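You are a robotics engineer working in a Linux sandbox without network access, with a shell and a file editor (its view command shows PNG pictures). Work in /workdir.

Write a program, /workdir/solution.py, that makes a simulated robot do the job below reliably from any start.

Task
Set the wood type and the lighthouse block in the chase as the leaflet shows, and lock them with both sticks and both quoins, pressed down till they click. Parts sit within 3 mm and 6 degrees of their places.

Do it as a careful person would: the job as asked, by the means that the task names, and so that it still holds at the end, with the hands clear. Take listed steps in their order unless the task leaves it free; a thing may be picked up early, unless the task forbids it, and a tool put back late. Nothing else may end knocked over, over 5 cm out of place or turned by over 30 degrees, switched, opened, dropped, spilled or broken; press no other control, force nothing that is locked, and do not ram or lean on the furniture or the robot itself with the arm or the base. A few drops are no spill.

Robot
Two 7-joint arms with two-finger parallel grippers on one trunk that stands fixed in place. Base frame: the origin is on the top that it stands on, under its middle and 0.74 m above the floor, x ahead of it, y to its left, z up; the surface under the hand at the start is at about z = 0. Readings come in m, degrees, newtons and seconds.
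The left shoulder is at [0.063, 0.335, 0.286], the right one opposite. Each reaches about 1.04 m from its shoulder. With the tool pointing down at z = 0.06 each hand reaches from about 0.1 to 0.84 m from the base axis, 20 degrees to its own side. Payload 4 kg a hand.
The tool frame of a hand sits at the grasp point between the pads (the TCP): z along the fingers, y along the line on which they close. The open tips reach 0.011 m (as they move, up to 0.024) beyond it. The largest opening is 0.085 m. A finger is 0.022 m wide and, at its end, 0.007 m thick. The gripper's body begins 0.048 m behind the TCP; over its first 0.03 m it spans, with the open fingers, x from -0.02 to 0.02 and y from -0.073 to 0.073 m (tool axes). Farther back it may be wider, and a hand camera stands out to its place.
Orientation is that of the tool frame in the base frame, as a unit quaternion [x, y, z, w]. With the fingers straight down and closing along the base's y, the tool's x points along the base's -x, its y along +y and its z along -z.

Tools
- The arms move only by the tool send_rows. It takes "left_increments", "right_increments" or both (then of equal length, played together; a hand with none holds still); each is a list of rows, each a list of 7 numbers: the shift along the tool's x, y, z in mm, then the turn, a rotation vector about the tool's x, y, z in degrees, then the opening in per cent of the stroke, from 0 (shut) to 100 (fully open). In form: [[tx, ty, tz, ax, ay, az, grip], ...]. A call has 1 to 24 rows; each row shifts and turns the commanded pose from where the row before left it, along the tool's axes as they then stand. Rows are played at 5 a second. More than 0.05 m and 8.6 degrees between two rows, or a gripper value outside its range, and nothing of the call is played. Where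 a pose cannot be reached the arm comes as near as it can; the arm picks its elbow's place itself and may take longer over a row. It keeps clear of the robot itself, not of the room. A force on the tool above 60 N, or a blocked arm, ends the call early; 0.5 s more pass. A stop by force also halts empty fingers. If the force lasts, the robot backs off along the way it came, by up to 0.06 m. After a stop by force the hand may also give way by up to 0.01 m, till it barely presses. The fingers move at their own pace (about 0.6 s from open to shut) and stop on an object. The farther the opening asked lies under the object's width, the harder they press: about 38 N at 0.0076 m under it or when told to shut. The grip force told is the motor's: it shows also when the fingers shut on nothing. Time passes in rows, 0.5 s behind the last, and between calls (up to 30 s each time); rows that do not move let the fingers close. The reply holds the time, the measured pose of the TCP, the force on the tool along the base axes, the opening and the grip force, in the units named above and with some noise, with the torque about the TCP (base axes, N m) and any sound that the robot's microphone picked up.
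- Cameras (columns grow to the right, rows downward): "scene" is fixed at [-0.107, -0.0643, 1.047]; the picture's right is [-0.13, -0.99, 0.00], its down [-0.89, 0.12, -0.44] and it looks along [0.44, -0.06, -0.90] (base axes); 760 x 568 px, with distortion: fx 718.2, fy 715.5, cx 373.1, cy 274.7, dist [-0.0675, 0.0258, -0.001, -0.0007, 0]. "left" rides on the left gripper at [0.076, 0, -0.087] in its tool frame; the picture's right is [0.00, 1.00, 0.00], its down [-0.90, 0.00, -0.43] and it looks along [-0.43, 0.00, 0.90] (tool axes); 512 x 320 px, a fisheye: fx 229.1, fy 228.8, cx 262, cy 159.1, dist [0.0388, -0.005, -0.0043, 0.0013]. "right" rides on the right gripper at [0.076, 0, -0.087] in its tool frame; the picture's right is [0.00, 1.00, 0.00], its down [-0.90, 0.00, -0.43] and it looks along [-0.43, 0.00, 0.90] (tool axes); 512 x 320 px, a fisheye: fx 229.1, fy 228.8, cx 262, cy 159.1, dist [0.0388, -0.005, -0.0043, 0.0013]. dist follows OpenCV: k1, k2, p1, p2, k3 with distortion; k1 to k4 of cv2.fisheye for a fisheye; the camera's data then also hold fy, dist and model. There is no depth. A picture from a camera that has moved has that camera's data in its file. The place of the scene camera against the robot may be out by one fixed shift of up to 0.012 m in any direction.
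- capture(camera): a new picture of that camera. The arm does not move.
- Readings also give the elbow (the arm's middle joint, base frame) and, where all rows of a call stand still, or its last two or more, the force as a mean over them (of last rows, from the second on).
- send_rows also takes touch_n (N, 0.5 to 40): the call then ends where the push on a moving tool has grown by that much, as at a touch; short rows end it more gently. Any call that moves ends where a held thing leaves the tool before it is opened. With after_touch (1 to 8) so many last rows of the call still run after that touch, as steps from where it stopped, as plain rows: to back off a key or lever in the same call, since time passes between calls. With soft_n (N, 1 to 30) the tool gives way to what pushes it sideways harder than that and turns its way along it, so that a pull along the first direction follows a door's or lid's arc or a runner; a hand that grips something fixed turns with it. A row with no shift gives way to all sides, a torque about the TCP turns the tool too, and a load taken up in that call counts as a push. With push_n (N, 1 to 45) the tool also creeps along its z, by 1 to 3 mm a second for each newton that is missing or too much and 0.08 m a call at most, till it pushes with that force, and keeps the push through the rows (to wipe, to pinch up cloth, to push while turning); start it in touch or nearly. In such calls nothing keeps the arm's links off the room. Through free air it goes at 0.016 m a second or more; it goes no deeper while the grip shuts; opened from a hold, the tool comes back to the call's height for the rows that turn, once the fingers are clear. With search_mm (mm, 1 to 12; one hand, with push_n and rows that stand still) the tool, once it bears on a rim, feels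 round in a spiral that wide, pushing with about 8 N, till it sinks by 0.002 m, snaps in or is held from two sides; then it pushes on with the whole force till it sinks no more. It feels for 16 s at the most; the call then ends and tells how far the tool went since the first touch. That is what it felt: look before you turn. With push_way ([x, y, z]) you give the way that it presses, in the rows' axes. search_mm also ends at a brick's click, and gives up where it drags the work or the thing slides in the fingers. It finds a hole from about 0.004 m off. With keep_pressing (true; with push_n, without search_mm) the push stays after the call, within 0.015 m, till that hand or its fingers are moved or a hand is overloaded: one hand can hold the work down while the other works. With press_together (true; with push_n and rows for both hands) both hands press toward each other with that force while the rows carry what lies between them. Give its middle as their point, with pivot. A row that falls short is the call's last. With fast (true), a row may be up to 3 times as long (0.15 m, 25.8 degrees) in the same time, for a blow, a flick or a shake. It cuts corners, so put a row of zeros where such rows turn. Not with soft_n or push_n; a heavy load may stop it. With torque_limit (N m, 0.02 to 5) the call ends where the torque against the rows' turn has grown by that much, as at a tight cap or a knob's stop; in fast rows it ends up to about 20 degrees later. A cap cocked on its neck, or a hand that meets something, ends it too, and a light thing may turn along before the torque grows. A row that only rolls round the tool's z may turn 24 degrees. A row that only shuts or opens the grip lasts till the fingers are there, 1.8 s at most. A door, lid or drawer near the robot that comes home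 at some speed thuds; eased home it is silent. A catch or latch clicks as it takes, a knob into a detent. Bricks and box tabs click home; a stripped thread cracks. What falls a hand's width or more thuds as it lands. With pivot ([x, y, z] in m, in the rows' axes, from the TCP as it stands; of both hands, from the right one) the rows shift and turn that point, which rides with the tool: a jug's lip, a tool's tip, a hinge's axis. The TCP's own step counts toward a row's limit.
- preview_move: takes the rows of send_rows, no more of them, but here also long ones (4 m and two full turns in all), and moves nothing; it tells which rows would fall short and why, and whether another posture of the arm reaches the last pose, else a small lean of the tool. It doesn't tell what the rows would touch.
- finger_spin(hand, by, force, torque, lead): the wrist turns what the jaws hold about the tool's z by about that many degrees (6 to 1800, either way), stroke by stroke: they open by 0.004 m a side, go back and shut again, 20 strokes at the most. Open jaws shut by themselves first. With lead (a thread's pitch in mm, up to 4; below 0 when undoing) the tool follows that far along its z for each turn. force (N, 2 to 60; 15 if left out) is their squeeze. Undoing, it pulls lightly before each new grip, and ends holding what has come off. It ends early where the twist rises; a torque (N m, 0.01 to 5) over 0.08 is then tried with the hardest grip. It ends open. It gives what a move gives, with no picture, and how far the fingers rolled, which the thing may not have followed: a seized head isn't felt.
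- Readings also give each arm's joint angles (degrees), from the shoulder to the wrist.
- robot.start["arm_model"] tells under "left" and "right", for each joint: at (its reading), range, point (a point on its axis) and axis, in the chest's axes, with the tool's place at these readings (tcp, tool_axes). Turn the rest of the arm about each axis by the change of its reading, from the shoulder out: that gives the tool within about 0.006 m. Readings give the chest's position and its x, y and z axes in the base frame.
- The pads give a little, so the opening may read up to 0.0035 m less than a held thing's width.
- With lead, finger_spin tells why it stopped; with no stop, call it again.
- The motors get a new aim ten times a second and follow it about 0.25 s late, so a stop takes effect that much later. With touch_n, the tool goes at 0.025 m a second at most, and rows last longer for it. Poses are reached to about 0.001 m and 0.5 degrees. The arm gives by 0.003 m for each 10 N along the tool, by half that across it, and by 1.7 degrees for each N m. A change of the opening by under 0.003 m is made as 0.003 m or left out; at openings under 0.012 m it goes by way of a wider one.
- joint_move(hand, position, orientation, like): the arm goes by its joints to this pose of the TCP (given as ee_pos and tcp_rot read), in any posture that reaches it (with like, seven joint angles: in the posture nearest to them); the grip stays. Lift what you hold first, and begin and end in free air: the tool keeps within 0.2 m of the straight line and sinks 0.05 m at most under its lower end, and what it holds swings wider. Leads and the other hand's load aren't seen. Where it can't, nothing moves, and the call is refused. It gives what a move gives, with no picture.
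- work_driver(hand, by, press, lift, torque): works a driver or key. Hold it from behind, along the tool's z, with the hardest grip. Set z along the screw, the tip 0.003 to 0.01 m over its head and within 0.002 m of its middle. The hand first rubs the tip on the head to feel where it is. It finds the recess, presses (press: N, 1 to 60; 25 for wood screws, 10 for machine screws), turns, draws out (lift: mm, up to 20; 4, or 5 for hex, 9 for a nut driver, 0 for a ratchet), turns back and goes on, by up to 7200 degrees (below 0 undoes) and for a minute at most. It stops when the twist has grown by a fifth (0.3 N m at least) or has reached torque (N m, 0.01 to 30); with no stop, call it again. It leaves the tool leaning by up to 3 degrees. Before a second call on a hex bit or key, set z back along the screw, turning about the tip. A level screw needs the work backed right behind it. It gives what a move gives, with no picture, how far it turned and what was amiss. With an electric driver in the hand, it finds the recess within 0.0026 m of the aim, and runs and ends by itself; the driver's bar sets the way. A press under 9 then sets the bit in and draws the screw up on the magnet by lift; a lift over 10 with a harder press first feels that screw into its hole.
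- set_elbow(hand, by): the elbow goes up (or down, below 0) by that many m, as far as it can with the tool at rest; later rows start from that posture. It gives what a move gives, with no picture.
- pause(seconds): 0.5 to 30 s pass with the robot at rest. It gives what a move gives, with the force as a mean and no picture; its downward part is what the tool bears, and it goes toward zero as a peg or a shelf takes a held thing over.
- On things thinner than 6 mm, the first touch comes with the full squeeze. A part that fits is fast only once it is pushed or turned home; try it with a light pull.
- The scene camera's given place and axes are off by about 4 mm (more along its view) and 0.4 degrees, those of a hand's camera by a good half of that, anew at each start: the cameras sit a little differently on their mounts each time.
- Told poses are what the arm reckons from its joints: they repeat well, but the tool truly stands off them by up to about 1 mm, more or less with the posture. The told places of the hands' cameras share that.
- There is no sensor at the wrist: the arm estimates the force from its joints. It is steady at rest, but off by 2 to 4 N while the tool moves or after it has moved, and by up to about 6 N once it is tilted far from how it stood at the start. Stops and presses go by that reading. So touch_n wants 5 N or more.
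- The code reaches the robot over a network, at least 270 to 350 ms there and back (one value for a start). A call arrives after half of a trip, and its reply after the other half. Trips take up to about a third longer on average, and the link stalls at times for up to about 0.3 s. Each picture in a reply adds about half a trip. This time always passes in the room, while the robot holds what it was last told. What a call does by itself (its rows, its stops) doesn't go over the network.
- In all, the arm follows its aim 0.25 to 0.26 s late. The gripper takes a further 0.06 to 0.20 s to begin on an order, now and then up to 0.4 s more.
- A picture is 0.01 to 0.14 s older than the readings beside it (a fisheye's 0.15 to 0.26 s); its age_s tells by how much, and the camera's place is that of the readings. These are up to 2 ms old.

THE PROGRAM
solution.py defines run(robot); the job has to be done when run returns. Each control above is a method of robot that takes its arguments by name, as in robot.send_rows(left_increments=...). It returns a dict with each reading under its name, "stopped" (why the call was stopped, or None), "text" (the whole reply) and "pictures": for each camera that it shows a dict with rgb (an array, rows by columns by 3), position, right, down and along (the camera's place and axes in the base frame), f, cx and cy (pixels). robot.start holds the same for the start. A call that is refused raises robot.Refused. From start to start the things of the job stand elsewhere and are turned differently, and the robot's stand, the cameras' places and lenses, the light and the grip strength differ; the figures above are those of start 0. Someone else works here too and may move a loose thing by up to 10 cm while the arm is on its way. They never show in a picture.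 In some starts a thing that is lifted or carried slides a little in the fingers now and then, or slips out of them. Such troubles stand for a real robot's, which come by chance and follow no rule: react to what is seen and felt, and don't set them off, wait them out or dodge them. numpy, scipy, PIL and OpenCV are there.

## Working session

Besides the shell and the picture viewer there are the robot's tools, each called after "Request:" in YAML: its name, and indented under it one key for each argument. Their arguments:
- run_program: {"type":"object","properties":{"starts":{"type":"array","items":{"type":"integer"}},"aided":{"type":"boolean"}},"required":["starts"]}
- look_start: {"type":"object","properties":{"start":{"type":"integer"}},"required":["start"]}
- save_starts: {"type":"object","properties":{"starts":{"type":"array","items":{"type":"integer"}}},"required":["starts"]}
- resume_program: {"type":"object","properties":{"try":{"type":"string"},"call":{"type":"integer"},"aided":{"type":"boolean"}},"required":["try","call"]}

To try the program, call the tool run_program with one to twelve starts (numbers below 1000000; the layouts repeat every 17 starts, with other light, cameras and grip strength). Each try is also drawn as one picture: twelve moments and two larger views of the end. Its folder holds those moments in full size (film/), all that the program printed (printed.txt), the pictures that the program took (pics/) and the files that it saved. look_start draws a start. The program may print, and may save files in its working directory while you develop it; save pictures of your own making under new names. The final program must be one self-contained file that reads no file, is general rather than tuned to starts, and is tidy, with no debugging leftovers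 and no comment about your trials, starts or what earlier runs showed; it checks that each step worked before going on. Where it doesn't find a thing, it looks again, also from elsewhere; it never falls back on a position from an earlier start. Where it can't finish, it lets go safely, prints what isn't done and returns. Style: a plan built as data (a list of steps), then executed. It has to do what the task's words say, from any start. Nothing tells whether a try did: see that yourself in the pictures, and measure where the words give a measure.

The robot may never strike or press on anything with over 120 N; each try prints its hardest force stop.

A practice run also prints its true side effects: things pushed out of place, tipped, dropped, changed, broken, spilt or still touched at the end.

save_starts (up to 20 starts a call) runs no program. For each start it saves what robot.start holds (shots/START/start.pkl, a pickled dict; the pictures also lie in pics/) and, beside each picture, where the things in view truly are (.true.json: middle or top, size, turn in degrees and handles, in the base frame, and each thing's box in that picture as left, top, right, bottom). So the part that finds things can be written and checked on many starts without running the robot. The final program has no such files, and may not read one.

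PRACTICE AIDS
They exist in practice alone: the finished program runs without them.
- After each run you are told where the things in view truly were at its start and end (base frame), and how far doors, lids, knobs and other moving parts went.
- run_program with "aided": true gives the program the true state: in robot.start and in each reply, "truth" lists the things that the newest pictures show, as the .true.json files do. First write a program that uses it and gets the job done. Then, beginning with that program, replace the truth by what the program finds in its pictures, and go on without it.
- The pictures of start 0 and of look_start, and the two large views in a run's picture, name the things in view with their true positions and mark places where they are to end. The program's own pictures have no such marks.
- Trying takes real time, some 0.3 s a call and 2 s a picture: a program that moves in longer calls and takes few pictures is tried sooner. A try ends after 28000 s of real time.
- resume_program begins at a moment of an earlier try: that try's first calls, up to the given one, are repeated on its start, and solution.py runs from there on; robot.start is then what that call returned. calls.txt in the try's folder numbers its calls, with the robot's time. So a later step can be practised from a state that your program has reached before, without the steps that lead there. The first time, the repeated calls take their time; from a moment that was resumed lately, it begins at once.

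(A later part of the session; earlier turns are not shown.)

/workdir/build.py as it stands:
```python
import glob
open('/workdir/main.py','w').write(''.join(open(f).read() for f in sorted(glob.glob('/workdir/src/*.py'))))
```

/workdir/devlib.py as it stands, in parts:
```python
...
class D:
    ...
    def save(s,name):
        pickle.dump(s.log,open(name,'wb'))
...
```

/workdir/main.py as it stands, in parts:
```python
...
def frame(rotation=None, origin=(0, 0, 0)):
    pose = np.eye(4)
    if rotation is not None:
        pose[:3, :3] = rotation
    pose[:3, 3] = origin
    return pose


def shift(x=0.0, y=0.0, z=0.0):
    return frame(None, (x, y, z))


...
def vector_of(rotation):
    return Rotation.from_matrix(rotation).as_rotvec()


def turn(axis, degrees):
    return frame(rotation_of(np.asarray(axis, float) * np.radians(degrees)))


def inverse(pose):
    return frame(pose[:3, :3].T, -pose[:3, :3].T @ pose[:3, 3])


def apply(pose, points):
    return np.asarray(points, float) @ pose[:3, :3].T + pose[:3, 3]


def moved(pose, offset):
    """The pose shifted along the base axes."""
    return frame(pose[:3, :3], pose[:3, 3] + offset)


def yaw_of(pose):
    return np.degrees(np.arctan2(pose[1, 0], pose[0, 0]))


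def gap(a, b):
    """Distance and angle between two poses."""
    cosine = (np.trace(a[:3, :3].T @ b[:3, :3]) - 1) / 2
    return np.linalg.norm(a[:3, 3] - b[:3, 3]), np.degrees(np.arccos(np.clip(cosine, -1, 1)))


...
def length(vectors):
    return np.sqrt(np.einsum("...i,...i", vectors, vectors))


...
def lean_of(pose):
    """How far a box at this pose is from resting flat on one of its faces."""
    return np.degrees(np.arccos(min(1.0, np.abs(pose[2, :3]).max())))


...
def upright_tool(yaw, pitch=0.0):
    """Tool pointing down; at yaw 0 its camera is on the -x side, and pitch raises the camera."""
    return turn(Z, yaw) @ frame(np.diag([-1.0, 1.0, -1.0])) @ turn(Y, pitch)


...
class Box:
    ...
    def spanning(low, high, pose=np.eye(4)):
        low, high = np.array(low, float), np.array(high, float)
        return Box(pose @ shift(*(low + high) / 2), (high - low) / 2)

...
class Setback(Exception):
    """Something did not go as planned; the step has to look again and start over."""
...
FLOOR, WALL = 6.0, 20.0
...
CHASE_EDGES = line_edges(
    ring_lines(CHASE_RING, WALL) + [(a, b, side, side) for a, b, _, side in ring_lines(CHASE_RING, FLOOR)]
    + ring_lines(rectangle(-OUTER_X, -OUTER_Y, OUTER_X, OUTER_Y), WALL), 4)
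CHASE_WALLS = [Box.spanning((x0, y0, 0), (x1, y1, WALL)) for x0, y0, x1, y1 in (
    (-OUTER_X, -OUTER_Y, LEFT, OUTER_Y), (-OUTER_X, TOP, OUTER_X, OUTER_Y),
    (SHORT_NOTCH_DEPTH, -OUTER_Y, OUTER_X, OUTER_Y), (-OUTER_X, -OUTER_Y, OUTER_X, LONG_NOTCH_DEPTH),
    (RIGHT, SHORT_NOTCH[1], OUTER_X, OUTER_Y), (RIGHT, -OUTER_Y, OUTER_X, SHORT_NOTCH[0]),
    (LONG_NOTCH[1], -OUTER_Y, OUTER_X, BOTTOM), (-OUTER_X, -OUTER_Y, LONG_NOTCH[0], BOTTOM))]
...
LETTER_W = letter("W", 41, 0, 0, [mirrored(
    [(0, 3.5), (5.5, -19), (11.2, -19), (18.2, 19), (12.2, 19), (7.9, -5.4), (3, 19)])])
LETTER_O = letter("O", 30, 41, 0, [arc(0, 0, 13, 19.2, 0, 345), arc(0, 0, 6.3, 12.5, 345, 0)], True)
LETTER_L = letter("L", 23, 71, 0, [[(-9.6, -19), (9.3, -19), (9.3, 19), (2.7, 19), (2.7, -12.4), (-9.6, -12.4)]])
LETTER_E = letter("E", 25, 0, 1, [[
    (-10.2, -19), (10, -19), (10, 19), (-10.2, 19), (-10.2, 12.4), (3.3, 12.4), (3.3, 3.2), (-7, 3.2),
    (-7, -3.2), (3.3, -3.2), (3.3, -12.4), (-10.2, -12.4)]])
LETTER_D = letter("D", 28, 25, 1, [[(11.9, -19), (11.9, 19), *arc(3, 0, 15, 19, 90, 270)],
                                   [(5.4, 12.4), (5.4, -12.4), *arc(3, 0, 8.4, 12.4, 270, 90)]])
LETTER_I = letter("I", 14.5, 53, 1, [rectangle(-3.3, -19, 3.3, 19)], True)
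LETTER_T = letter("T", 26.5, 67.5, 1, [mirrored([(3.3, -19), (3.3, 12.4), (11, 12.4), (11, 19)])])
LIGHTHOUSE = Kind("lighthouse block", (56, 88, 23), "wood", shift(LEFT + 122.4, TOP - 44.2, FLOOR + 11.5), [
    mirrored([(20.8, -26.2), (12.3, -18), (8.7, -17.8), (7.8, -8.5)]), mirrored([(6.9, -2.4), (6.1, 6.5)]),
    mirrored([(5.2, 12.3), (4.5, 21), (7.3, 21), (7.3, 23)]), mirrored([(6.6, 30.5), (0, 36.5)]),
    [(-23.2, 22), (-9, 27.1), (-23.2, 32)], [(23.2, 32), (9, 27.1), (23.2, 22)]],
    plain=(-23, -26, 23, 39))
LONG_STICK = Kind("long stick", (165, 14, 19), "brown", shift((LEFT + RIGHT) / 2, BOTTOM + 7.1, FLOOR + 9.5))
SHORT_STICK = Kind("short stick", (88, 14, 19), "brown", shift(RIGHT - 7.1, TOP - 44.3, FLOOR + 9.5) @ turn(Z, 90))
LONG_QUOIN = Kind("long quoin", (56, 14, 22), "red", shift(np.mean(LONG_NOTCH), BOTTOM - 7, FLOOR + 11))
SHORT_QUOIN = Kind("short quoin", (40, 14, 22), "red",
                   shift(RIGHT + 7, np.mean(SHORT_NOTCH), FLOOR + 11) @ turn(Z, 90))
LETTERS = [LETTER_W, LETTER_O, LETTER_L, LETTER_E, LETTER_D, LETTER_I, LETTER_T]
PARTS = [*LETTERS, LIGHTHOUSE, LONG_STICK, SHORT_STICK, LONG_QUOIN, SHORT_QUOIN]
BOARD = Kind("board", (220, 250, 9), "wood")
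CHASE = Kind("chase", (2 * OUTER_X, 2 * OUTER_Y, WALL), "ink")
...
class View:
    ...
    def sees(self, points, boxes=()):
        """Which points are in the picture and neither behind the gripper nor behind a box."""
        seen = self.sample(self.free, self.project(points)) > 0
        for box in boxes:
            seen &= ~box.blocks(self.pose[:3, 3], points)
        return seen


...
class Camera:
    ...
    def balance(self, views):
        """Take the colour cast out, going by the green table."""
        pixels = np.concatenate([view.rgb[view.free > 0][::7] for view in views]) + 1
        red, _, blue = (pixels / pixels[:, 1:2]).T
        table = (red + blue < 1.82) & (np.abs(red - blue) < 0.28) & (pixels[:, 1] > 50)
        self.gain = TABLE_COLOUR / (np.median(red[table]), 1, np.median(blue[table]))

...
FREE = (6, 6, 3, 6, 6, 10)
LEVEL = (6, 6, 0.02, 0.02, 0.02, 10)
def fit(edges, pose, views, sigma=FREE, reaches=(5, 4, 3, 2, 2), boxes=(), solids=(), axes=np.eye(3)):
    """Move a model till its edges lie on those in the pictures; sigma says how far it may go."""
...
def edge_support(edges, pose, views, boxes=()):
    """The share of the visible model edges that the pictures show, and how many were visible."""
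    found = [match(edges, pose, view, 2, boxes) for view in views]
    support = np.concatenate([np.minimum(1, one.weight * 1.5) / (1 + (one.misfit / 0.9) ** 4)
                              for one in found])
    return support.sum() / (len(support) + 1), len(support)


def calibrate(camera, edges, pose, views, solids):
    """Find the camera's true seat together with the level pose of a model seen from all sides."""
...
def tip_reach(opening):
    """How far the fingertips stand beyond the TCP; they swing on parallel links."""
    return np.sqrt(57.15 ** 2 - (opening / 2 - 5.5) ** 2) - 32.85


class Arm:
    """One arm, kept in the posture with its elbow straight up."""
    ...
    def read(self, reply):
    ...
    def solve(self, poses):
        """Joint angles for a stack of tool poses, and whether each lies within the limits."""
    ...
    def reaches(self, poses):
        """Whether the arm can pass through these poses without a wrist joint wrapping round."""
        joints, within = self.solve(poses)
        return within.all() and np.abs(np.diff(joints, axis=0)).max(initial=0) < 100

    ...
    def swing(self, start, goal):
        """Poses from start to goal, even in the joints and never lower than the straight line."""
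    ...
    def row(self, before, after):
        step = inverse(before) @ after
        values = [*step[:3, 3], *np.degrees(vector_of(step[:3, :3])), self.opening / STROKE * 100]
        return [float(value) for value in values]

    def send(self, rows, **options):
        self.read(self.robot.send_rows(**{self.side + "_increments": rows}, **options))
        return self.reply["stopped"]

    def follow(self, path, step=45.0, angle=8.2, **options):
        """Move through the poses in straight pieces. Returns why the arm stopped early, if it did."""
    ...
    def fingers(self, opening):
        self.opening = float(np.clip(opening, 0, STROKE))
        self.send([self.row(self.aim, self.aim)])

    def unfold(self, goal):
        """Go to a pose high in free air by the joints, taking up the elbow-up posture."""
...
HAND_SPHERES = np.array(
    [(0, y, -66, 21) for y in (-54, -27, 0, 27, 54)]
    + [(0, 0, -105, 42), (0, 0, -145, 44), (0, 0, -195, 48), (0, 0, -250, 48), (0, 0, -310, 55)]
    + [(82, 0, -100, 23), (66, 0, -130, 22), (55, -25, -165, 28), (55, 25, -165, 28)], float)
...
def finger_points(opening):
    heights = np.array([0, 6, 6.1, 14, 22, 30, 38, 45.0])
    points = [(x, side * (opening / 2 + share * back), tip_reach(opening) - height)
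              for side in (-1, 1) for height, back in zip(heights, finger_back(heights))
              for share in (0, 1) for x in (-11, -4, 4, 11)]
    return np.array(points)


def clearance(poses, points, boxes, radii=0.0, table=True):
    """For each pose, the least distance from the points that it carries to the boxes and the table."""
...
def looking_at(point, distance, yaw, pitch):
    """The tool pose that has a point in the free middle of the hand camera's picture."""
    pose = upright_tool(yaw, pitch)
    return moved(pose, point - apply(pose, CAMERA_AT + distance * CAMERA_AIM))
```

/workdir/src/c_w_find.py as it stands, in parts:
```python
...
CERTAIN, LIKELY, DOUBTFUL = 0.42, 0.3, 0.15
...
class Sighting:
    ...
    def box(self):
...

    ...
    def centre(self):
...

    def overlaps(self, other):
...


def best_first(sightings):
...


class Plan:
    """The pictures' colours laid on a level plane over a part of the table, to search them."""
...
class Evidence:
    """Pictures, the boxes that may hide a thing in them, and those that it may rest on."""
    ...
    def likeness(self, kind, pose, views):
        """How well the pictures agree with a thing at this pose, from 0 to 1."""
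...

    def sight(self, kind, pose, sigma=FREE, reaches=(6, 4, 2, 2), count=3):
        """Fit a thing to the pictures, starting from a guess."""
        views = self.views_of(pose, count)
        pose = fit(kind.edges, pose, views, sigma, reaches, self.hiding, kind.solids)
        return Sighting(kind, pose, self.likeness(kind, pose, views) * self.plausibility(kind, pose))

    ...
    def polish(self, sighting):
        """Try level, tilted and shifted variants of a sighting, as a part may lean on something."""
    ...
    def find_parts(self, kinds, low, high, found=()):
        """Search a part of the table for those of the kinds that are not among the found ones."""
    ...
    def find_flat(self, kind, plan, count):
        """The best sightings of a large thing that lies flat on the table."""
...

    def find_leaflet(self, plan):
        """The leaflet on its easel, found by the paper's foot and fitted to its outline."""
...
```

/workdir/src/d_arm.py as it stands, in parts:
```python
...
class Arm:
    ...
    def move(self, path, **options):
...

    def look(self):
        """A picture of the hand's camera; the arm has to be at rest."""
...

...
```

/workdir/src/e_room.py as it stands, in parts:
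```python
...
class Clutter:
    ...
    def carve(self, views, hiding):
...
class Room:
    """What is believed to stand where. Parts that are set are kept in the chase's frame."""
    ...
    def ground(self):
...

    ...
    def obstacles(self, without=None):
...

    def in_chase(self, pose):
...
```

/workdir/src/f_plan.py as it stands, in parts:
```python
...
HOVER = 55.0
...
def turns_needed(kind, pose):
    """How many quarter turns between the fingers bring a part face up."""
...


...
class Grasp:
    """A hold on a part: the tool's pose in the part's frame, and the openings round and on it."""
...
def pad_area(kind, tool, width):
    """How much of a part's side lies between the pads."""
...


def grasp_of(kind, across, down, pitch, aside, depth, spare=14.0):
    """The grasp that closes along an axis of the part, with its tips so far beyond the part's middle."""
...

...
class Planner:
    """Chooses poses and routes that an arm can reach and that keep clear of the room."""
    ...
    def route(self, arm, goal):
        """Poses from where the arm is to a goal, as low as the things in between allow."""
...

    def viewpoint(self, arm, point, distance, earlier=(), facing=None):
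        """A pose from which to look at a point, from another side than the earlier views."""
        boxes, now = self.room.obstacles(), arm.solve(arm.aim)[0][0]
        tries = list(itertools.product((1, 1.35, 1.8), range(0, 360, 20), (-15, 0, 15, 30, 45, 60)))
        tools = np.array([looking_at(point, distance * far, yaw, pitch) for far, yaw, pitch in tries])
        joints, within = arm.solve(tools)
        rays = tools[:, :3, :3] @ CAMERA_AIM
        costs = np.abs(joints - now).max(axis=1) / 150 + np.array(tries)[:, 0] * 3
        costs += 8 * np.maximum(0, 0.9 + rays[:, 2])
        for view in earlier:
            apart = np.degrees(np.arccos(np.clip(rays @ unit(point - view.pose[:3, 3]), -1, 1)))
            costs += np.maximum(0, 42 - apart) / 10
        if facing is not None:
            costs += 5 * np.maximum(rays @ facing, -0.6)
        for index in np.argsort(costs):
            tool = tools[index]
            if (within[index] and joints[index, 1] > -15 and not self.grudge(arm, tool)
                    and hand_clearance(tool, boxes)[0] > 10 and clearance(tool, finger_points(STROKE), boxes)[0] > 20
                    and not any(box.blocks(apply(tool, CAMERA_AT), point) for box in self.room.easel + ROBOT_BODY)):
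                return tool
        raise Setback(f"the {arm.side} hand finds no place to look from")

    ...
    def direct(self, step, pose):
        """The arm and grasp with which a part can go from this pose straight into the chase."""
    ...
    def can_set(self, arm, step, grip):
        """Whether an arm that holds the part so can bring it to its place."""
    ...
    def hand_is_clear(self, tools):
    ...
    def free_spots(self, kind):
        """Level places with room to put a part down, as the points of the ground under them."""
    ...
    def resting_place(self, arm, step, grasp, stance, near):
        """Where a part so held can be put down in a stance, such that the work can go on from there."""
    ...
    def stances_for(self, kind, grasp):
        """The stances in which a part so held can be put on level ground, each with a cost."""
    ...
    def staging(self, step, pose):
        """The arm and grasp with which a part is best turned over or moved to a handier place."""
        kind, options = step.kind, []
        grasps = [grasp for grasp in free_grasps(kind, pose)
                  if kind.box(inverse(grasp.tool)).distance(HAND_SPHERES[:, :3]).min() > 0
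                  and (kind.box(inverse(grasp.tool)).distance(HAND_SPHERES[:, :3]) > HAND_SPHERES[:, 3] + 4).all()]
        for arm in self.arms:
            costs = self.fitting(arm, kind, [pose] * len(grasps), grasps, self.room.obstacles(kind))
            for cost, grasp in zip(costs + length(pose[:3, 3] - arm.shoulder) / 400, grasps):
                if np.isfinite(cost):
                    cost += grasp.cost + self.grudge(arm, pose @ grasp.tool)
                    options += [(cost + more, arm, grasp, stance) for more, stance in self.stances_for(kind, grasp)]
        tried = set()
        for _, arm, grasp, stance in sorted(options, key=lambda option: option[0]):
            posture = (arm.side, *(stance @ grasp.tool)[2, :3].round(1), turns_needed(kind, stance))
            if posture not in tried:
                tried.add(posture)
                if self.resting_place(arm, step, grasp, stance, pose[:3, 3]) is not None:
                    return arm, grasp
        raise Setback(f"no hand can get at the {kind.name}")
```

```bash
cd /workdir && python - <<'EOF'
s=open('src/f_plan.py').read()
s=s.replace("def viewpoint(self, arm, point, distance, earlier=(), facing=None):","def viewpoint(self, arm, point, distance, earlier=(), facing=None, wrist=None):")
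s=s.replace('''        for index in np.argsort(costs):
            tool = tools[index]''','''        if wrist is not None:
            costs += np.abs(joints[:, 6] - wrist) / 20
        for index in np.argsort(costs):
            tool = tools[index]''')
s=s.replace('''                  if kind.box(inverse(grasp.tool)).distance(HAND_SPHERES[:, :3]).min() > 0
                  and (kind.box''','''                  if (kind.box''')
open('src/f_plan.py','w').write(s)
s=open('src/c_w_find.py').read()
s=s.replace("reaches=(6, 4, 2, 2), count=3):","reaches=(6, 4, 2, 2), count=3, axes=np.eye(3)):").replace("self.hiding, kind.solids)\n","self.hiding, kind.solids, axes)\n")
open('src/c_w_find.py','w').write(s)
EOF
cat > src/g_steps.py <<'EOF'


# ---------------------------------------------------------------------------------------------
# The plan
# ---------------------------------------------------------------------------------------------

@dataclass
class Step:
    """How one part goes in.

    The fingers close along the part's axis "across", with their tips one of "depths" under its top.
    "way_in" lists offsets (x, y, z, tilt) from its place, in its own axes; it tilts about the foot
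    of its left end. "finish" is what the fingertips do once they have let go.
    """
    kind: Kind
    across: np.ndarray
    depths: tuple
    way_in: list
    finish: str

    def grasps(self):
        return [replace(grasp_of(self.kind, side * self.across, -Z, 0, 0, depth - self.kind.half[2], spare),
                        cost=0.5 * rank + (spare < 10))
                for side in (1, -1) for rank, depth in enumerate(self.depths) for spare in (14, 7)]

    def entry(self):
        """The poses of the part on its way in, in the chase's frame."""
        foot = shift(-self.kind.half[0], 0, -self.kind.half[2])
        return [self.kind.place @ shift(x, y, z) @ foot @ turn(Y, -tilt) @ inverse(foot)
                for x, y, z, tilt in self.way_in]


def type_step(kind, slack):
    """A letter is stood a finger's room to the right of its place and then pushed home."""
    return Step(kind, X, (18, 14, 11), [(16.5, -3.5, 27), (16.5, -3.5, 0.8), (16.5, -slack, 0.8)], "push")


def lock_step(kind, depth, last_height, finish):
    """A stick or quoin is led along its neighbour, dipped in at one end, levelled and pressed home."""
    tilt = np.degrees(7 / kind.size[0])
    return Step(kind, Y, (depth,), [
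        (2.5, -5, 27, 0), (2.5, -5, 16.3, 0), (2.5, 0.9, 16.3, 0), (2.5, 0.9, 10.5, tilt),
        (-0.9, 0.9, 10.5, tilt), (-0.9, 0.9, 10.5, 0), (-0.3, 0.5, last_height, 0)], finish)


PLAN = [
    *(type_step(kind, -0.6) for kind in (LETTER_W, LETTER_O, LETTER_L)),
    *(type_step(kind, 1.0) for kind in (LETTER_E, LETTER_D, LETTER_I, LETTER_T)),
    Step(LIGHTHOUSE, X, (7.5,), [(12, -3.5, 27), (12, -3.5, 2), (12, -0.8, 2)], "push"),
    lock_step(LONG_STICK, 5, 10.5, "press"),
    lock_step(SHORT_STICK, 5, 10.5, "press"),
    lock_step(LONG_QUOIN, 8, 8, "click"),
    lock_step(SHORT_QUOIN, 8, 8, "click"),
]
EOF
cat > src/h_job.py <<'EOF'


# ---------------------------------------------------------------------------------------------
# Doing the job
# ---------------------------------------------------------------------------------------------

SURVEY_ROWS = {"left": (400, 290, 180, 70, -40), "right": (-570, -460, -350, -240, -130)}
IN_HAND = (5, 0.7, 5, 1.5, 10, 1.5)
FINGER_HALF_WIDTH = 11.0
ATTEMPTS = 14


class Job:
    def __init__(self, robot):
        self.arms = [Arm(robot, side) for side in ("left", "right")]
        self.room = Room()
        self.planner = Planner(self.room, self.arms)
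        self.active = None
        self.surveys = 0

    # Moving about

    def travel(self, arm, goal, rest=0):
        """Take an arm to a pose in free air, after the other one has made room."""
        if self.active not in (None, arm):
            self.active.move(self.planner.route(self.active, self.active.park))
        self.active = arm
        if abs(arm.joints[2]) > 20 and not arm.held and arm.pose[2, 3] > 200:
            arm.unfold(arm.aim)
        self.attempt(arm, goal, self.planner.route(arm, goal), rest=rest)

    def attempt(self, arm, goal, path, **options):
        """Move along a path, and remember its goal if the arm does not get there."""
        try:
            arm.move(path, **options)
        except Setback:
            self.planner.failures.append((arm, goal))
            raise

    def creep(self, arm, path, force, step=4.0):
        """Move slowly where something may be touched; a touch well short of the end is a setback."""
        for _ in range(2):
            stopped = arm.follow(path, step=step, angle=1.5, touch_n=force)
            if not stopped or gap(arm.pose, path[-1])[0] < 2:
                return
            if len(path) > 1:
                break
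        raise Setback(f"the {arm.side} hand met something: {stopped}")

    def look_from(self, arm, tool):
        self.travel(arm, tool, rest=3)
        return arm.look()

    def nearest_arm(self, point):
        return min(self.arms, key=lambda arm: length(point - arm.shoulder) - 150 * (arm is self.active))

    # Finding things

    def first_survey(self):
        """Unfold the arms, look the table over and calibrate both cameras on the chase."""
        for arm in self.arms:
            arm.move([moved(arm.aim, (-30, 0, 40)), frame(arm.aim[:3, :3], (340, 330 * arm.outward, 360))])
            arm.unfold(arm.park)
        views = []
        for arm in self.arms:
            own = []
            for y in SURVEY_ROWS[arm.side]:
                arm.move(arm.swing(arm.aim, looking_at((300, y, 0), 295, 90 * arm.outward, 14)), rest=2)
                own.append(arm.look())
            arm.camera.balance(own)
            arm.move(arm.swing(arm.aim, arm.park))
            views += own
        self.find_furniture(views)
        for arm in self.arms[::-1]:
            self.calibrate_camera(arm)
        self.find_furniture(views, with_chase=False)
        self.find_loose(views)

    def find_furniture(self, views, with_chase=True):
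        room = self.room
        evidence, plan = Evidence(views), Plan(views, TABLE_LOW, TABLE_HIGH, 12.0, 5.0)
        room.easel = [Box.spanning((-240, -152, -200), (240, 155, 2), evidence.find_leaflet(plan).pose)]
        boards = []
        for board in evidence.find_flat(BOARD, plan, 3):
            if board.score > 0.08 and not any(board.overlaps(other) for other in boards):
                boards.append(board)
        room.boards = [Box.spanning(-BOARD.half - 40 * Z, BOARD.half, board.pose) for board in boards]
        room.clutter.carve(views, room.easel + ROBOT_BODY)
        if with_chase:
            room.chase = evidence.find_flat(CHASE, plan, 2)[0].pose @ shift(z=-WALL / 2)

    def calibrate_camera(self, arm):
        room, views = self.room, []
        for wrist, distance in ((-140, 185), (-70, 230), (0, 185), (70, 230), (140, 185)):
            tool = self.planner.viewpoint(arm, room.chase[:3, 3], distance, views[-1:], wrist=wrist)
            views.append(self.look_from(arm, tool))
        fits = []
        for flip in (0, 180):
            arm.camera.mount = np.eye(4)
            pose = calibrate(arm.camera, CHASE_EDGES, room.chase @ turn(Z, flip), views, CHASE_WALLS)
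            walls = [Box(pose @ wall.pose, wall.half) for wall in CHASE_WALLS]
            fits.append((edge_support(CHASE_EDGES, pose, views, walls)[0], pose, arm.camera.mount))
        support, room.chase, arm.camera.mount = max(fits, key=lambda one: one[0])
        if support < 0.4:
            raise Setback("the chase is not where it was")

    def wanted(self):
        return [kind for kind in PARTS if kind not in self.room.seated]

    def find_loose(self, views):
        found = self.room.evidence(views).find_parts(self.wanted(), TABLE_LOW, TABLE_HIGH)
        self.room.loose = {one.kind: one for one in found}

    def survey(self):
        """Look the table over again, each time from somewhat different places."""
        self.surveys += 1
        x, along = ((300, 0), (250, 40), (350, -40))[self.surveys % 3]
        views = []
        for arm in sorted(self.arms, key=lambda arm: arm is not self.active):
            for y in SURVEY_ROWS[arm.side]:
                views.append(self.look_from(arm, self.planner.viewpoint(arm, np.array([x, y + along, 0]), 280)))
        self.find_furniture(views, with_chase=False)
        self.track_chase(views)
        self.find_loose(views)

    def track_chase(self, views, hiding=()):
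        """Measure the chase anew; it may have been shifted."""
        room = self.room

        def measured(guess):
            forme = [Box(guess @ box.pose, box.half) for box in room.forme()]
            pose = fit(CHASE_EDGES, moved(guess, (0, 0, -guess[2, 3])), views, (6, 6, 0.1, 0.02, 0.02, 10),
                       (7, 5, 3, 2, 2), [*hiding, *forme[len(CHASE_WALLS):]], CHASE_WALLS)
            forme = [Box(pose @ box.pose, box.half) for box in room.forme()]
            support, count = edge_support(CHASE_EDGES, pose, views, [*hiding, *forme])
            return support * count / (count + 10), pose

        support, pose = measured(room.chase)
        self.chase_support = support
        if support < 0.42:
            plan = Plan(views, room.chase[:2, 3] - 260, room.chase[:2, 3] + 260, 12.0, 5.0, hiding)
            guesses = [one.pose @ shift(z=-WALL / 2) for one in Evidence(views, hiding).find_flat(CHASE, plan, 3)]
            support, pose = max(map(measured, guesses), key=lambda one: one[0])
        if support < 0.36:
            raise Setback("the chase cannot be made out")
        room.chase = pose

    def review(self, views, kind, centre):
        """Bring the beliefs about a part and its neighbours up to date from close pictures."""
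        room, evidence = self.room, self.room.evidence(views)
        sure, unsure = [], []
        for one in room.loose.values():
            shown = max(view.sees(apply(one.pose, one.kind.corners)).mean() for view in views)
            if one.kind is kind:
                one = evidence.polish(evidence.sight(kind, one.pose))
            elif length(one.centre - centre) < 130 and shown > 0.8:
                if evidence.sight(one.kind, one.pose).score < min(0.6 * one.score, LIKELY):
                    continue
            plain = not one.kind.figure or not turns_needed(one.kind, one.pose)
            (sure if plain and one.score > (CERTAIN if one.kind is kind else LIKELY) else unsure).append(one)
        near = [one for one in unsure if length(one.centre - centre) < 130 and one.kind is not kind]
        found = evidence.find_parts(self.wanted(), centre[:2] - 130, centre[:2] + 130, sure + near)
        room.loose = {}
        for one in best_first(found + unsure):
            if one.kind not in room.loose and one.score > DOUBTFUL and not any(
                    one.overlaps(other) for other in room.loose.values()):
                room.loose[one.kind] = one

    def inspect(self, kind):
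        """Look closely at where a part is believed to be, till its pose is plain."""
        prior, views = self.room.loose[kind], []
        arm = self.nearest_arm(prior.centre)
        while len(views) < 4:
            sideways = bool(kind.figure) and turns_needed(kind, prior.pose) > 0
            facing = prior.pose[:3, 2] if sideways and len(views) % 2 == 0 else None
            tool = self.planner.viewpoint(arm, prior.centre, 150 + 0.9 * kind.half.max(), views, facing)
            views.append(self.look_from(arm, tool))
            self.review(views, kind, prior.centre)
            one = self.room.loose.get(kind)
            if one is None:
                if len(views) >= 2:
                    return None
                continue
            as_thought = length(one.centre - prior.centre) < 4 and lean_of(one.pose) < 1 and not sideways
            if one.score > CERTAIN and len(views) >= (1 if as_thought else 3 if sideways else 2):
                break
            prior = one
        self.views = views
        return self.room.loose.get(kind)

    def locate(self, kind):
        for _ in range(3):
            if kind not in self.room.loose:
                self.survey()
            sighting = kind in self.room.loose and self.inspect(kind)
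            if sighting:
                return sighting
        raise Setback(f"the {kind.name} is nowhere to be seen")

    # Taking and putting down

    def pick(self, arm, sighting, grasp):
        kind = sighting.kind
        arm.opening = grasp.opening
        view = self.look_from(arm, sighting.pose @ grasp.tool @ shift(z=-HOVER))
        evidence = self.room.evidence([view, *self.views])
        sigma = LEVEL if lean_of(sighting.pose) < 1 else FREE
        pose = evidence.sight(kind, sighting.pose, sigma, (4, 3, 2, 2)).pose
        if evidence.likeness(kind, pose, [view]) < min(0.5 * sighting.score, LIKELY):
            raise Setback(f"the {kind.name} does not lie as it did")
        tool = pose @ grasp.tool
        try:
            self.creep(arm, [tool @ shift(z=-HOVER + 8), tool], 10, step=5)
        except Setback:
            self.planner.failures.append((arm, tool))
            raise
        arm.fingers(0)
        if abs(arm.width - grasp.width + 1) > 4.5:
            self.planner.failures.append((arm, tool))
            arm.fingers(max(grasp.opening, arm.width + 8))
            raise Setback(f"the fingers did not close on the {kind.name}")
        grip = inverse(arm.pose) @ pose
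        grip[1, 3] = 0
        arm.held = kind, grip
        self.room.loose.pop(kind)
        arm.move([moved(arm.aim, (0, 0, 10)), moved(arm.aim, (0, 0, 45))], step=15)

    def check_grip(self, arm, view):
        """Measure how the part sits in the fingers, as it may have slid."""
        kind, grip = arm.held
        evidence = Evidence([view])

        def sight(guess):
            return evidence.sight(kind, view.tool @ guess, IN_HAND, (6, 4, 2, 2), axes=view.tool[:3, :3])

        best = sight(grip)
        if best.score < CERTAIN:
            pad = shift(z=tip_reach(arm.width) - 5)
            best = best_first([best] + [
                sight(shift(x, 0, z) @ pad @ turn(Y, tilt) @ inverse(pad) @ grip)
                for x, z, tilt in itertools.product((-6, 0, 6), (0, 5), (-30, -18, -8, 0, 8, 18, 30))])[0]
        self.grip_score = best.score
        if best.score < DOUBTFUL:
            raise Setback(f"the {kind.name} cannot be made out in the fingers")
        arm.held = kind, inverse(view.tool) @ best.pose
        return Box(best.pose, kind.half + 3)

    def let_go(self, arm, spare):
        kind, grip = arm.held
        self.room.loose[kind] = Sighting(kind, arm.pose @ grip, CERTAIN)
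        arm.held = None
        arm.fingers(np.abs(grip[1, :3]) @ kind.size + spare)

    def put_down(self, arm, step):
        """Put the held part on free ground, as nearly face up as the grasp allows."""
        kind, grip = arm.held
        width = kind.size[np.abs(grip[1, :3]).argmax()]
        grasp = Grasp(inverse(grip), width, width + 10)
        places = (self.planner.resting_place(arm, step, grasp, stance, arm.aim[:3, 3])
                  for _, stance in self.planner.stances_for(kind, grasp))
        pose = next((pose for pose in places if pose is not None), None)
        if pose is None:
            return self.set_aside(arm)
        self.check_grip(arm, self.look_from(arm, moved(pose @ grasp.tool, (0, 0, 45))))
        tool = pose @ inverse(arm.held[1])
        if clearance(tool, finger_points(width), self.room.obstacles(kind))[0] < 0.5 or not arm.reaches([tool]):
            raise Setback(f"the {kind.name} has slid in the fingers")
        try:
            self.creep(arm, [moved(tool, (0, 0, 35)), moved(tool, (0, 0, 3))], 12, step=5)
            self.creep(arm, [moved(tool, (0, 0, -0.6))], 12, step=1.2)
        except Setback:
            self.planner.failures.append((arm, tool))
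            raise
        self.let_go(arm, 10)
        arm.move([arm.aim @ shift(z=-HOVER)], step=12)

    def set_aside(self, arm):
        """Lower whatever the hand holds on to free ground, just as it hangs, and let go."""
        kind, _ = arm.held
        spots, _ = self.planner.free_spots(kind)
        tools = [frame(arm.aim[:3, :3], spot + 20 * Z) for spot in sorted(
            spots, key=lambda spot: length(spot - arm.aim[:3, 3]))]
        tool = next((tool for tool in tools if arm.reaches([moved(tool, (0, 0, 70)), tool])), None)
        if tool is not None:
            self.travel(arm, moved(tool, (0, 0, 70)))
        arm.follow([moved(arm.aim, (0, 0, 15 - arm.aim[2, 3]))], step=3, touch_n=7)
        self.let_go(arm, 12)
        arm.move([arm.aim @ shift(z=-HOVER)], step=12)

    # Working in the chase

    def way_in(self, arm, step):
        """Tool poses that lead the held part in, or None if the grasp does not allow it."""
        kind, held = arm.held
        width = step.across @ kind.size
        forme = [Box(self.room.chase @ box.pose, box.half) for box in self.room.forme()] + self.room.ground()
        for grip in (held @ flip for flip in kind.symmetries):
            if (grip[2, 2] < -0.985 and abs(grip[1, :3] @ step.across) > 0.99
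                    and pad_area(kind, inverse(grip), width) >= 40 and self.planner.can_set(arm, step, grip)):
                tools = [self.room.chase @ pose @ inverse(grip) for pose in step.entry()]
                for lift in (0, 0.5, 1.0, 1.5):
                    raised = [moved(tool, (0, 0, lift)) for tool in tools]
                    if clearance(raised, finger_points(width + 1), forme).min() > 0.4:
                        return raised
        return None

    def insert(self, arm, step):
        hover = moved(self.way_in(arm, step)[0], (0, 0, 22))
        view = self.look_from(arm, hover)
        self.track_chase([view], [self.check_grip(arm, view)])
        tools = self.way_in(arm, step)
        if tools is None or gap(moved(tools[0], (0, 0, 22)), hover)[0] > 15:
            raise Setback(f"the {step.kind.name} or the chase has shifted")
        arm.move([tools[0]], step=12)
        self.creep(arm, [tools[1]], 9)
        for tool in tools[2:]:
            self.creep(arm, [tool], 16, step=1.5)
        self.let_go(arm, 3.5 if step.finish == "push" else 6)
        arm.move([moved(arm.aim, (0, 0, 12)), moved(arm.aim, (0, 0, 45))], step=8)

    def fingertip_paths(self, arm, opening, sides, tips):
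        """Tool poses for fingertip places in the chase's frame, in the handier of two turns of the hand."""
        paths = [[self.room.chase @ shift(*tip) @ upright_tool(yaw) @ shift(z=-tip_reach(opening)) for tip in tips]
                 for yaw in (sides, sides + 180)]
        for hand in sorted(self.arms, key=lambda other: other is not arm):
            now = hand.solve(hand.aim)[0][0, 6]
            for path in sorted(paths, key=lambda path: abs(hand.solve(path[0])[0][0, 6] - now)):
                if hand.reaches(path) and self.planner.hand_is_clear(path):
                    return hand, path
        raise Setback("no hand reaches into the chase there")

    def shove(self, arm, kind, pose, way):
        """Push a part that stands in the chase along -X or Y to its place, with the fingers' edges."""
        opening = 13.0 if way[0] else 0.0
        reach = -(apply(pose, kind.corners) @ way).min() + FINGER_HALF_WIDTH
        start = pose[:3, 3] * (1 - np.abs(way)) - (reach + 4) * way
        end = start + (kind.place[:3, 3] @ way - np.abs(way) @ kind.half - FINGER_HALF_WIDTH + 0.9 - start @ way) * way
        forme = [Box(self.room.chase @ box.pose, box.half) for box in self.room.forme()]
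        for height in (FLOOR + 3, WALL + 2):
            tips = [(*start[:2], 48), (*start[:2], height), (*end[:2], height), (*(end - 2.5 * way)[:2], height),
                    (*(end - 2.5 * way)[:2], 48)]
            hand, path = self.fingertip_paths(arm, opening, 0 if way[0] else 90, tips)
            if clearance(path, finger_points(opening), forme).min() > 1:
                break
        else:
            raise Setback(f"there is no room to push the {kind.name}")
        hand.opening = opening
        self.travel(hand, path[0], rest=2)
        self.creep(hand, [path[1]], 9, step=5)
        hand.follow([path[2]], step=2, touch_n=11)
        hand.move(path[3:], step=15)

    def press(self, arm, step):
        """Press a stick or quoin down with the shut fingertips. Returns whether it went home."""
        kind, home = step.kind, True
        top = FLOOR + kind.size[2]
        for along in (-50, 50) if kind is LONG_STICK else (0,):
            x, y, _ = apply(kind.place, (along, -2.5 if step.finish == "press" else -1, 0))
            hand, path = self.fingertip_paths(
                arm, 0, yaw_of(kind.place), [(x, y, top + 28), (x, y, top - 3)])
            hand.opening = 0
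            self.travel(hand, path[0], rest=2)
            hand.follow([path[1]], step=2, touch_n=8)
            hand.send([hand.row(hand.aim, hand.aim)] * 10, push_n=45 if step.finish == "click" else 20)
            height = self.room.in_chase(hand.pose)[2, 3] - tip_reach(0) - top
            print("press", kind.name, round(height, 2), hand.reply["text"][:60])
            home &= height < 2
            hand.aim = hand.pose
            hand.move([path[0]], step=15)
        return home

    def misplacement(self, kind, pose):
        """How far a part is from its place: the offset along the chase's axes, and the angle."""
        pose = min((self.room.in_chase(pose @ flip) for flip in kind.symmetries),
                   key=lambda pose: gap(pose, kind.place)[1])
        return pose[:3, 3] - kind.place[:3, 3], gap(pose, kind.place)[1]

    def check_place(self, arm, kind):
        """Look into the chase and fit a part at its place."""
        room = self.room
        view = self.look_from(arm, self.planner.viewpoint(arm, apply(room.chase, kind.place[:3, 3]), 165))
        self.track_chase([view], [Box(room.chase @ kind.place, kind.half + 2)])
        return room.evidence([view], kind).sight(kind, room.chase @ kind.place, LEVEL)

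    def is_home(self, sighting):
        offset, angle = self.misplacement(sighting.kind, sighting.pose)
        print("  home?", sighting.kind.name, np.round(offset, 1), round(angle, 1), round(sighting.score, 2))
        return sighting.score > LIKELY and (np.abs(offset) < (1.7, 2.3, 2)).all() and angle < 3

    def settle(self, arm, step, pose):
        """Push or press a part that stands in the chase to its place, and check it."""
        kind = step.kind
        if step.finish == "push":
            pose = self.room.in_chase(pose)
            if pose[1, 3] < kind.place[1, 3] - 3:
                self.shove(arm, kind, pose, Y)
                pose[1, 3] = kind.place[1, 3]
            self.shove(arm, kind, pose, -X)
        elif not self.press(arm, step):
            return
        self.room.loose[kind] = Sighting(kind, self.room.chase @ kind.place, CERTAIN)
        sighting = self.check_place(self.active, kind)
        if self.is_home(sighting):
            self.room.seated[kind] = kind.place
            del self.room.loose[kind]

    def nearly_home(self, step, pose):
        offset, angle = self.misplacement(step.kind, pose)
        if step.finish == "push":
            return -2.5 < offset[0] < 45 and -20 < offset[1] < 2.5 and abs(offset[2]) < 2.5 and angle < 25
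        return length(offset[:2]) < 2 and offset[2] < 6 and angle < 3

    # The steps

    def advance(self, step):
        """Do the next thing that brings a part nearer to being set."""
        arm = next((arm for arm in self.arms if arm.held), None)
        if arm is None:
            sighting = self.locate(step.kind)
            if self.nearly_home(step, sighting.pose):
                return self.settle(self.active, step, sighting.pose)
            arm, grasp = self.planner.direct(step, sighting.pose) or self.planner.staging(step, sighting.pose)
            self.pick(arm, sighting, grasp)
        if self.way_in(arm, step):
            self.insert(arm, step)
            self.settle(arm, step, self.room.loose[step.kind].pose)
        else:
            self.put_down(arm, step)

    def recover(self):
        """After a setback, lift the working hand clear and see whether it still holds its part."""
        arm = self.active
        if arm.held:
            kind, grip = arm.held
            arm.send([arm.row(arm.aim, arm.aim)] * 3)
            if arm.width < kind.size.min() - 6:
                below = arm.pose @ grip
                self.room.loose[kind] = Sighting(kind, moved(below, (0, 0, 15 - below[2, 3])), 0.0)
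                arm.held = None
        arm.aim = arm.pose
        arm.follow([moved(arm.aim, (0, 0, np.clip(95 - arm.aim[2, 3], 10, 60)))], step=10)

    def do(self, step):
        for _ in range(ATTEMPTS):
            try:
                self.advance(step)
            except Setback as setback:
                print(f"{step.kind.name}: {setback}")
                self.recover()
            if step.kind in self.room.seated:
                return True
        return False

    def withdraw(self):
        for arm in self.arms:
            if arm.held:
                self.set_aside(arm)
        self.travel(self.active, self.active.park)


def run(robot):
    job = Job(robot)
    job.first_survey()
    for step in PLAN:
        if not job.do(step):
            break
    job.withdraw()
EOF
python build.py
cat > devrun.py <<'EOF'
import sys,time,traceback,pickle; sys.path.insert(0,'/workdir')
import main; from main import *; from rec import Rec
np.set_printoptions(precision=1,suppress=True,linewidth=200)
LOG=open('trace.txt','w'); T0=time.time()
def nm(k): return k.name[7:] if k in LETTERS else ''.join(w[0] for w in k.name.split())
def log(*a): print(*a,file=LOG,flush=True)
def instrument(r):
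    def wrap(cls,name,after):
        f=getattr(cls,name)
        def g(s,*a,**k):
            n=len(r.log)-1
            try: x=f(s,*a,**k)
            except Setback as e: log('%d-%d'%(n,len(r.log)-1),name,'SETBACK',str(e)[:90]); raise
            log('%d-%d'%(n,len(r.log)-1),name,after(s,x,*a)); return x
        setattr(cls,name,g)
    def st(x): return 'None' if not x else '%s %.2f %s lean %.0f turns %d'%(nm(x.kind),x.score,x.centre.round(),lean_of(x.pose),turns_needed(x.kind,x.pose))
    wrap(Job,'find_loose',lambda s,x,*a:' '.join('%s%.2f'%(nm(k),v.score) for k,v in s.room.loose.items())+' t=%.0f'%(time.time()-T0))
    wrap(Job,'inspect',lambda s,x,*a:st(x))
    wrap(Job,'pick',lambda s,x,arm,si,g:'%s w %.1f/%.1f tz %.2f'%(arm.side,arm.width,g.width,arm.pose[2,2]))
    f=Job.check_grip
    def cg(s,arm,view):
        b=arm.held[1]; x=f(s,arm,view); d=arm.held[1]; log('   grip %.2f'%s.grip_score,d[:3,3]-b[:3,3],np.degrees(vector_of(d[:3,:3]@b[:3,:3].T))); return x
    Job.check_grip=cg
    h=Job.track_chase
    def tc(s,*a):
        b=s.room.chase; h(s,*a); d=inverse(b)@s.room.chase; log('   chase %.2f'%s.chase_support,d[:2,3],'z%.1f yaw %.2f'%(s.room.chase[2,3],yaw_of(d)))
    Job.track_chase=tc
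    for n in('put_down','set_aside','insert','shove','press','survey','calibrate_camera'): wrap(Job,n,lambda s,x,*a:'' if x is None else x)
    wrap(Job,'do',lambda s,x,step:'%s %s t=%.0f'%(nm(step.kind),x,time.time()-T0))
    main.print=lambda *a:(log(*a),a[0].startswith(('  home','press')) or print(str(a[0])[:110]))
def run(robot,body=None):
    r=Rec(robot); instrument(r)
    try: (body or main.run)(r)
    except Exception: traceback.print_exc(limit=-4,file=sys.stdout)
    finally: r.save(); print('calls',len(r.log),'t %.0f'%(time.time()-T0))
EOF
cat > solution.py <<'EOF'
import sys; sys.path.insert(0,'/workdir')
import devrun, main
def run(robot):
    main.ATTEMPTS=4
    devrun.run(robot)
EOF
cat > last.sh <<'EOF'
R=$(ls -d /workdir/runs/* | tail -1); [ -n "$1" ] && R=$(ls -d /workdir/runs/*start$1 | tail -1); echo $R; cut -c1-170 $R/trace.txt
EOF
python -c "import main"
```

```text
(no output)
```

Request:
run_program:
  starts: [1]

```text
start 1: the program ran to its end; ended at 136 s after 55 calls; force stops 0; side effects: none; picture: runs/007_start1/film.png
truly, at the start (base frame, m): iron chase middle [0.296, -0.147, 0.01], turned 14.0 degrees; letter w block middle [0.191, 0.127, 0.019], turned 35.0 degrees; letter o block middle [0.308, 0.296, 0.021], turned 124.0 degrees; letter l block middle [0.402, 0.189, 0.021], turned -123.0 degrees; letter e block middle [0.226, 0.279, 0.021], turned -135.0 degrees; letter d block middle [0.297, 0.169, 0.021], turned -20.0 degrees; letter i block middle [0.385, 0.265, 0.021], turned -109.0 degrees; letter t block middle [0.2, 0.208, 0.021], turned -51.0 degrees; lighthouse block middle [0.416, -0.322, 0.021], turned 7.0 degrees; short stick middle [0.225, -0.327, 0.019], turned -112.0 degrees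; long stick middle [0.205, -0.414, 0.018], turned 10.0 degrees; short quoin middle [0.381, -0.465, 0.016], turned 166.0 degrees; long quoin middle [0.289, -0.318, 0.016], turned 135.0 degrees; type board middle [0.317, 0.188, 0.005], turned -85.0 degrees; forme leaflet middle [0.596, -0.212, 0.133], turned -95.0 degrees; furniture board middle [0.34, -0.4, 0.005], turned -90.0 degrees
truly, at the end (base frame, m): iron chase middle [0.296, -0.147, 0.01], turned 14.0 degrees; letter w block middle [0.191, 0.127, 0.019], turned 35.0 degrees; letter o block middle [0.308, 0.296, 0.021], turned 124.0 degrees; letter l block middle [0.402, 0.189, 0.021], turned -123.0 degrees; letter e block middle [0.226, 0.279, 0.021], turned -135.0 degrees; letter d block middle [0.297, 0.169, 0.021], turned -20.0 degrees; letter i block middle [0.385, 0.265, 0.021], turned -109.0 degrees; letter t block middle [0.2, 0.208, 0.021], turned -51.0 degrees; lighthouse block middle [0.416, -0.322, 0.021], turned 7.0 degrees; short stick middle [0.225, -0.327, 0.019], turned -112.0 degrees; long stick middle [0.205, -0.414, 0.018], turned 10.0 degrees; short quoin middle [0.381, -0.465, 0.016], turned 166.0 degrees; long quoin middle [0.289, -0.318, 0.016], turned 135.0 degrees; type board middle [0.317, 0.188, 0.005], turned -85.0 degrees; furniture board middle [0.34, -0.4, 0.005], turned -90.0 degrees; blue t-shirt middle [0.331, 0.438, 0.032], its own corners (two of the hem, then the upper outer ends) [[0.335, 0.359, 0.001], [0.327, 0.431, 0.001], [0.429, 0.487, 0.001], [0.254, 0.383, 0.001]], the middle of its top edge [0.353, 0.522, 0.005], 21% lying open
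Traceback (most recent call last):
  File "/workdir/main.py", line 1788, in advance
    arm, grasp = self.planner.direct(step, sighting.pose) or self.planner.staging(step, sighting.pose)
                 ~~~~~~~~~~~~~~~~~~~^^^^^^^^^^^^^^^^^^^^^
  File "/workdir/main.py", line 1227, in direct
    if self.can_set(arm, step, inverse(grasp.tool)):
       ~~~~~~~~~~~~^^^^^^^^^^^^^^^^^^^^^^^^^^^^^^^^
  File "/workdir/main.py", line 1237, in can_set
    tools = [self.room.chase @ pose @ inverse(grip) for pose in step.entry()]
                                                                ~~~~~~~~~~^^
  File "/workdir/main.py", line 1342, in entry
    for x, y, z, tilt in self.way_in]
        ^^^^^^^^^^^^^
ValueError: not enough values to unpack (expected 4, got 3)
calls 56 t 122
```

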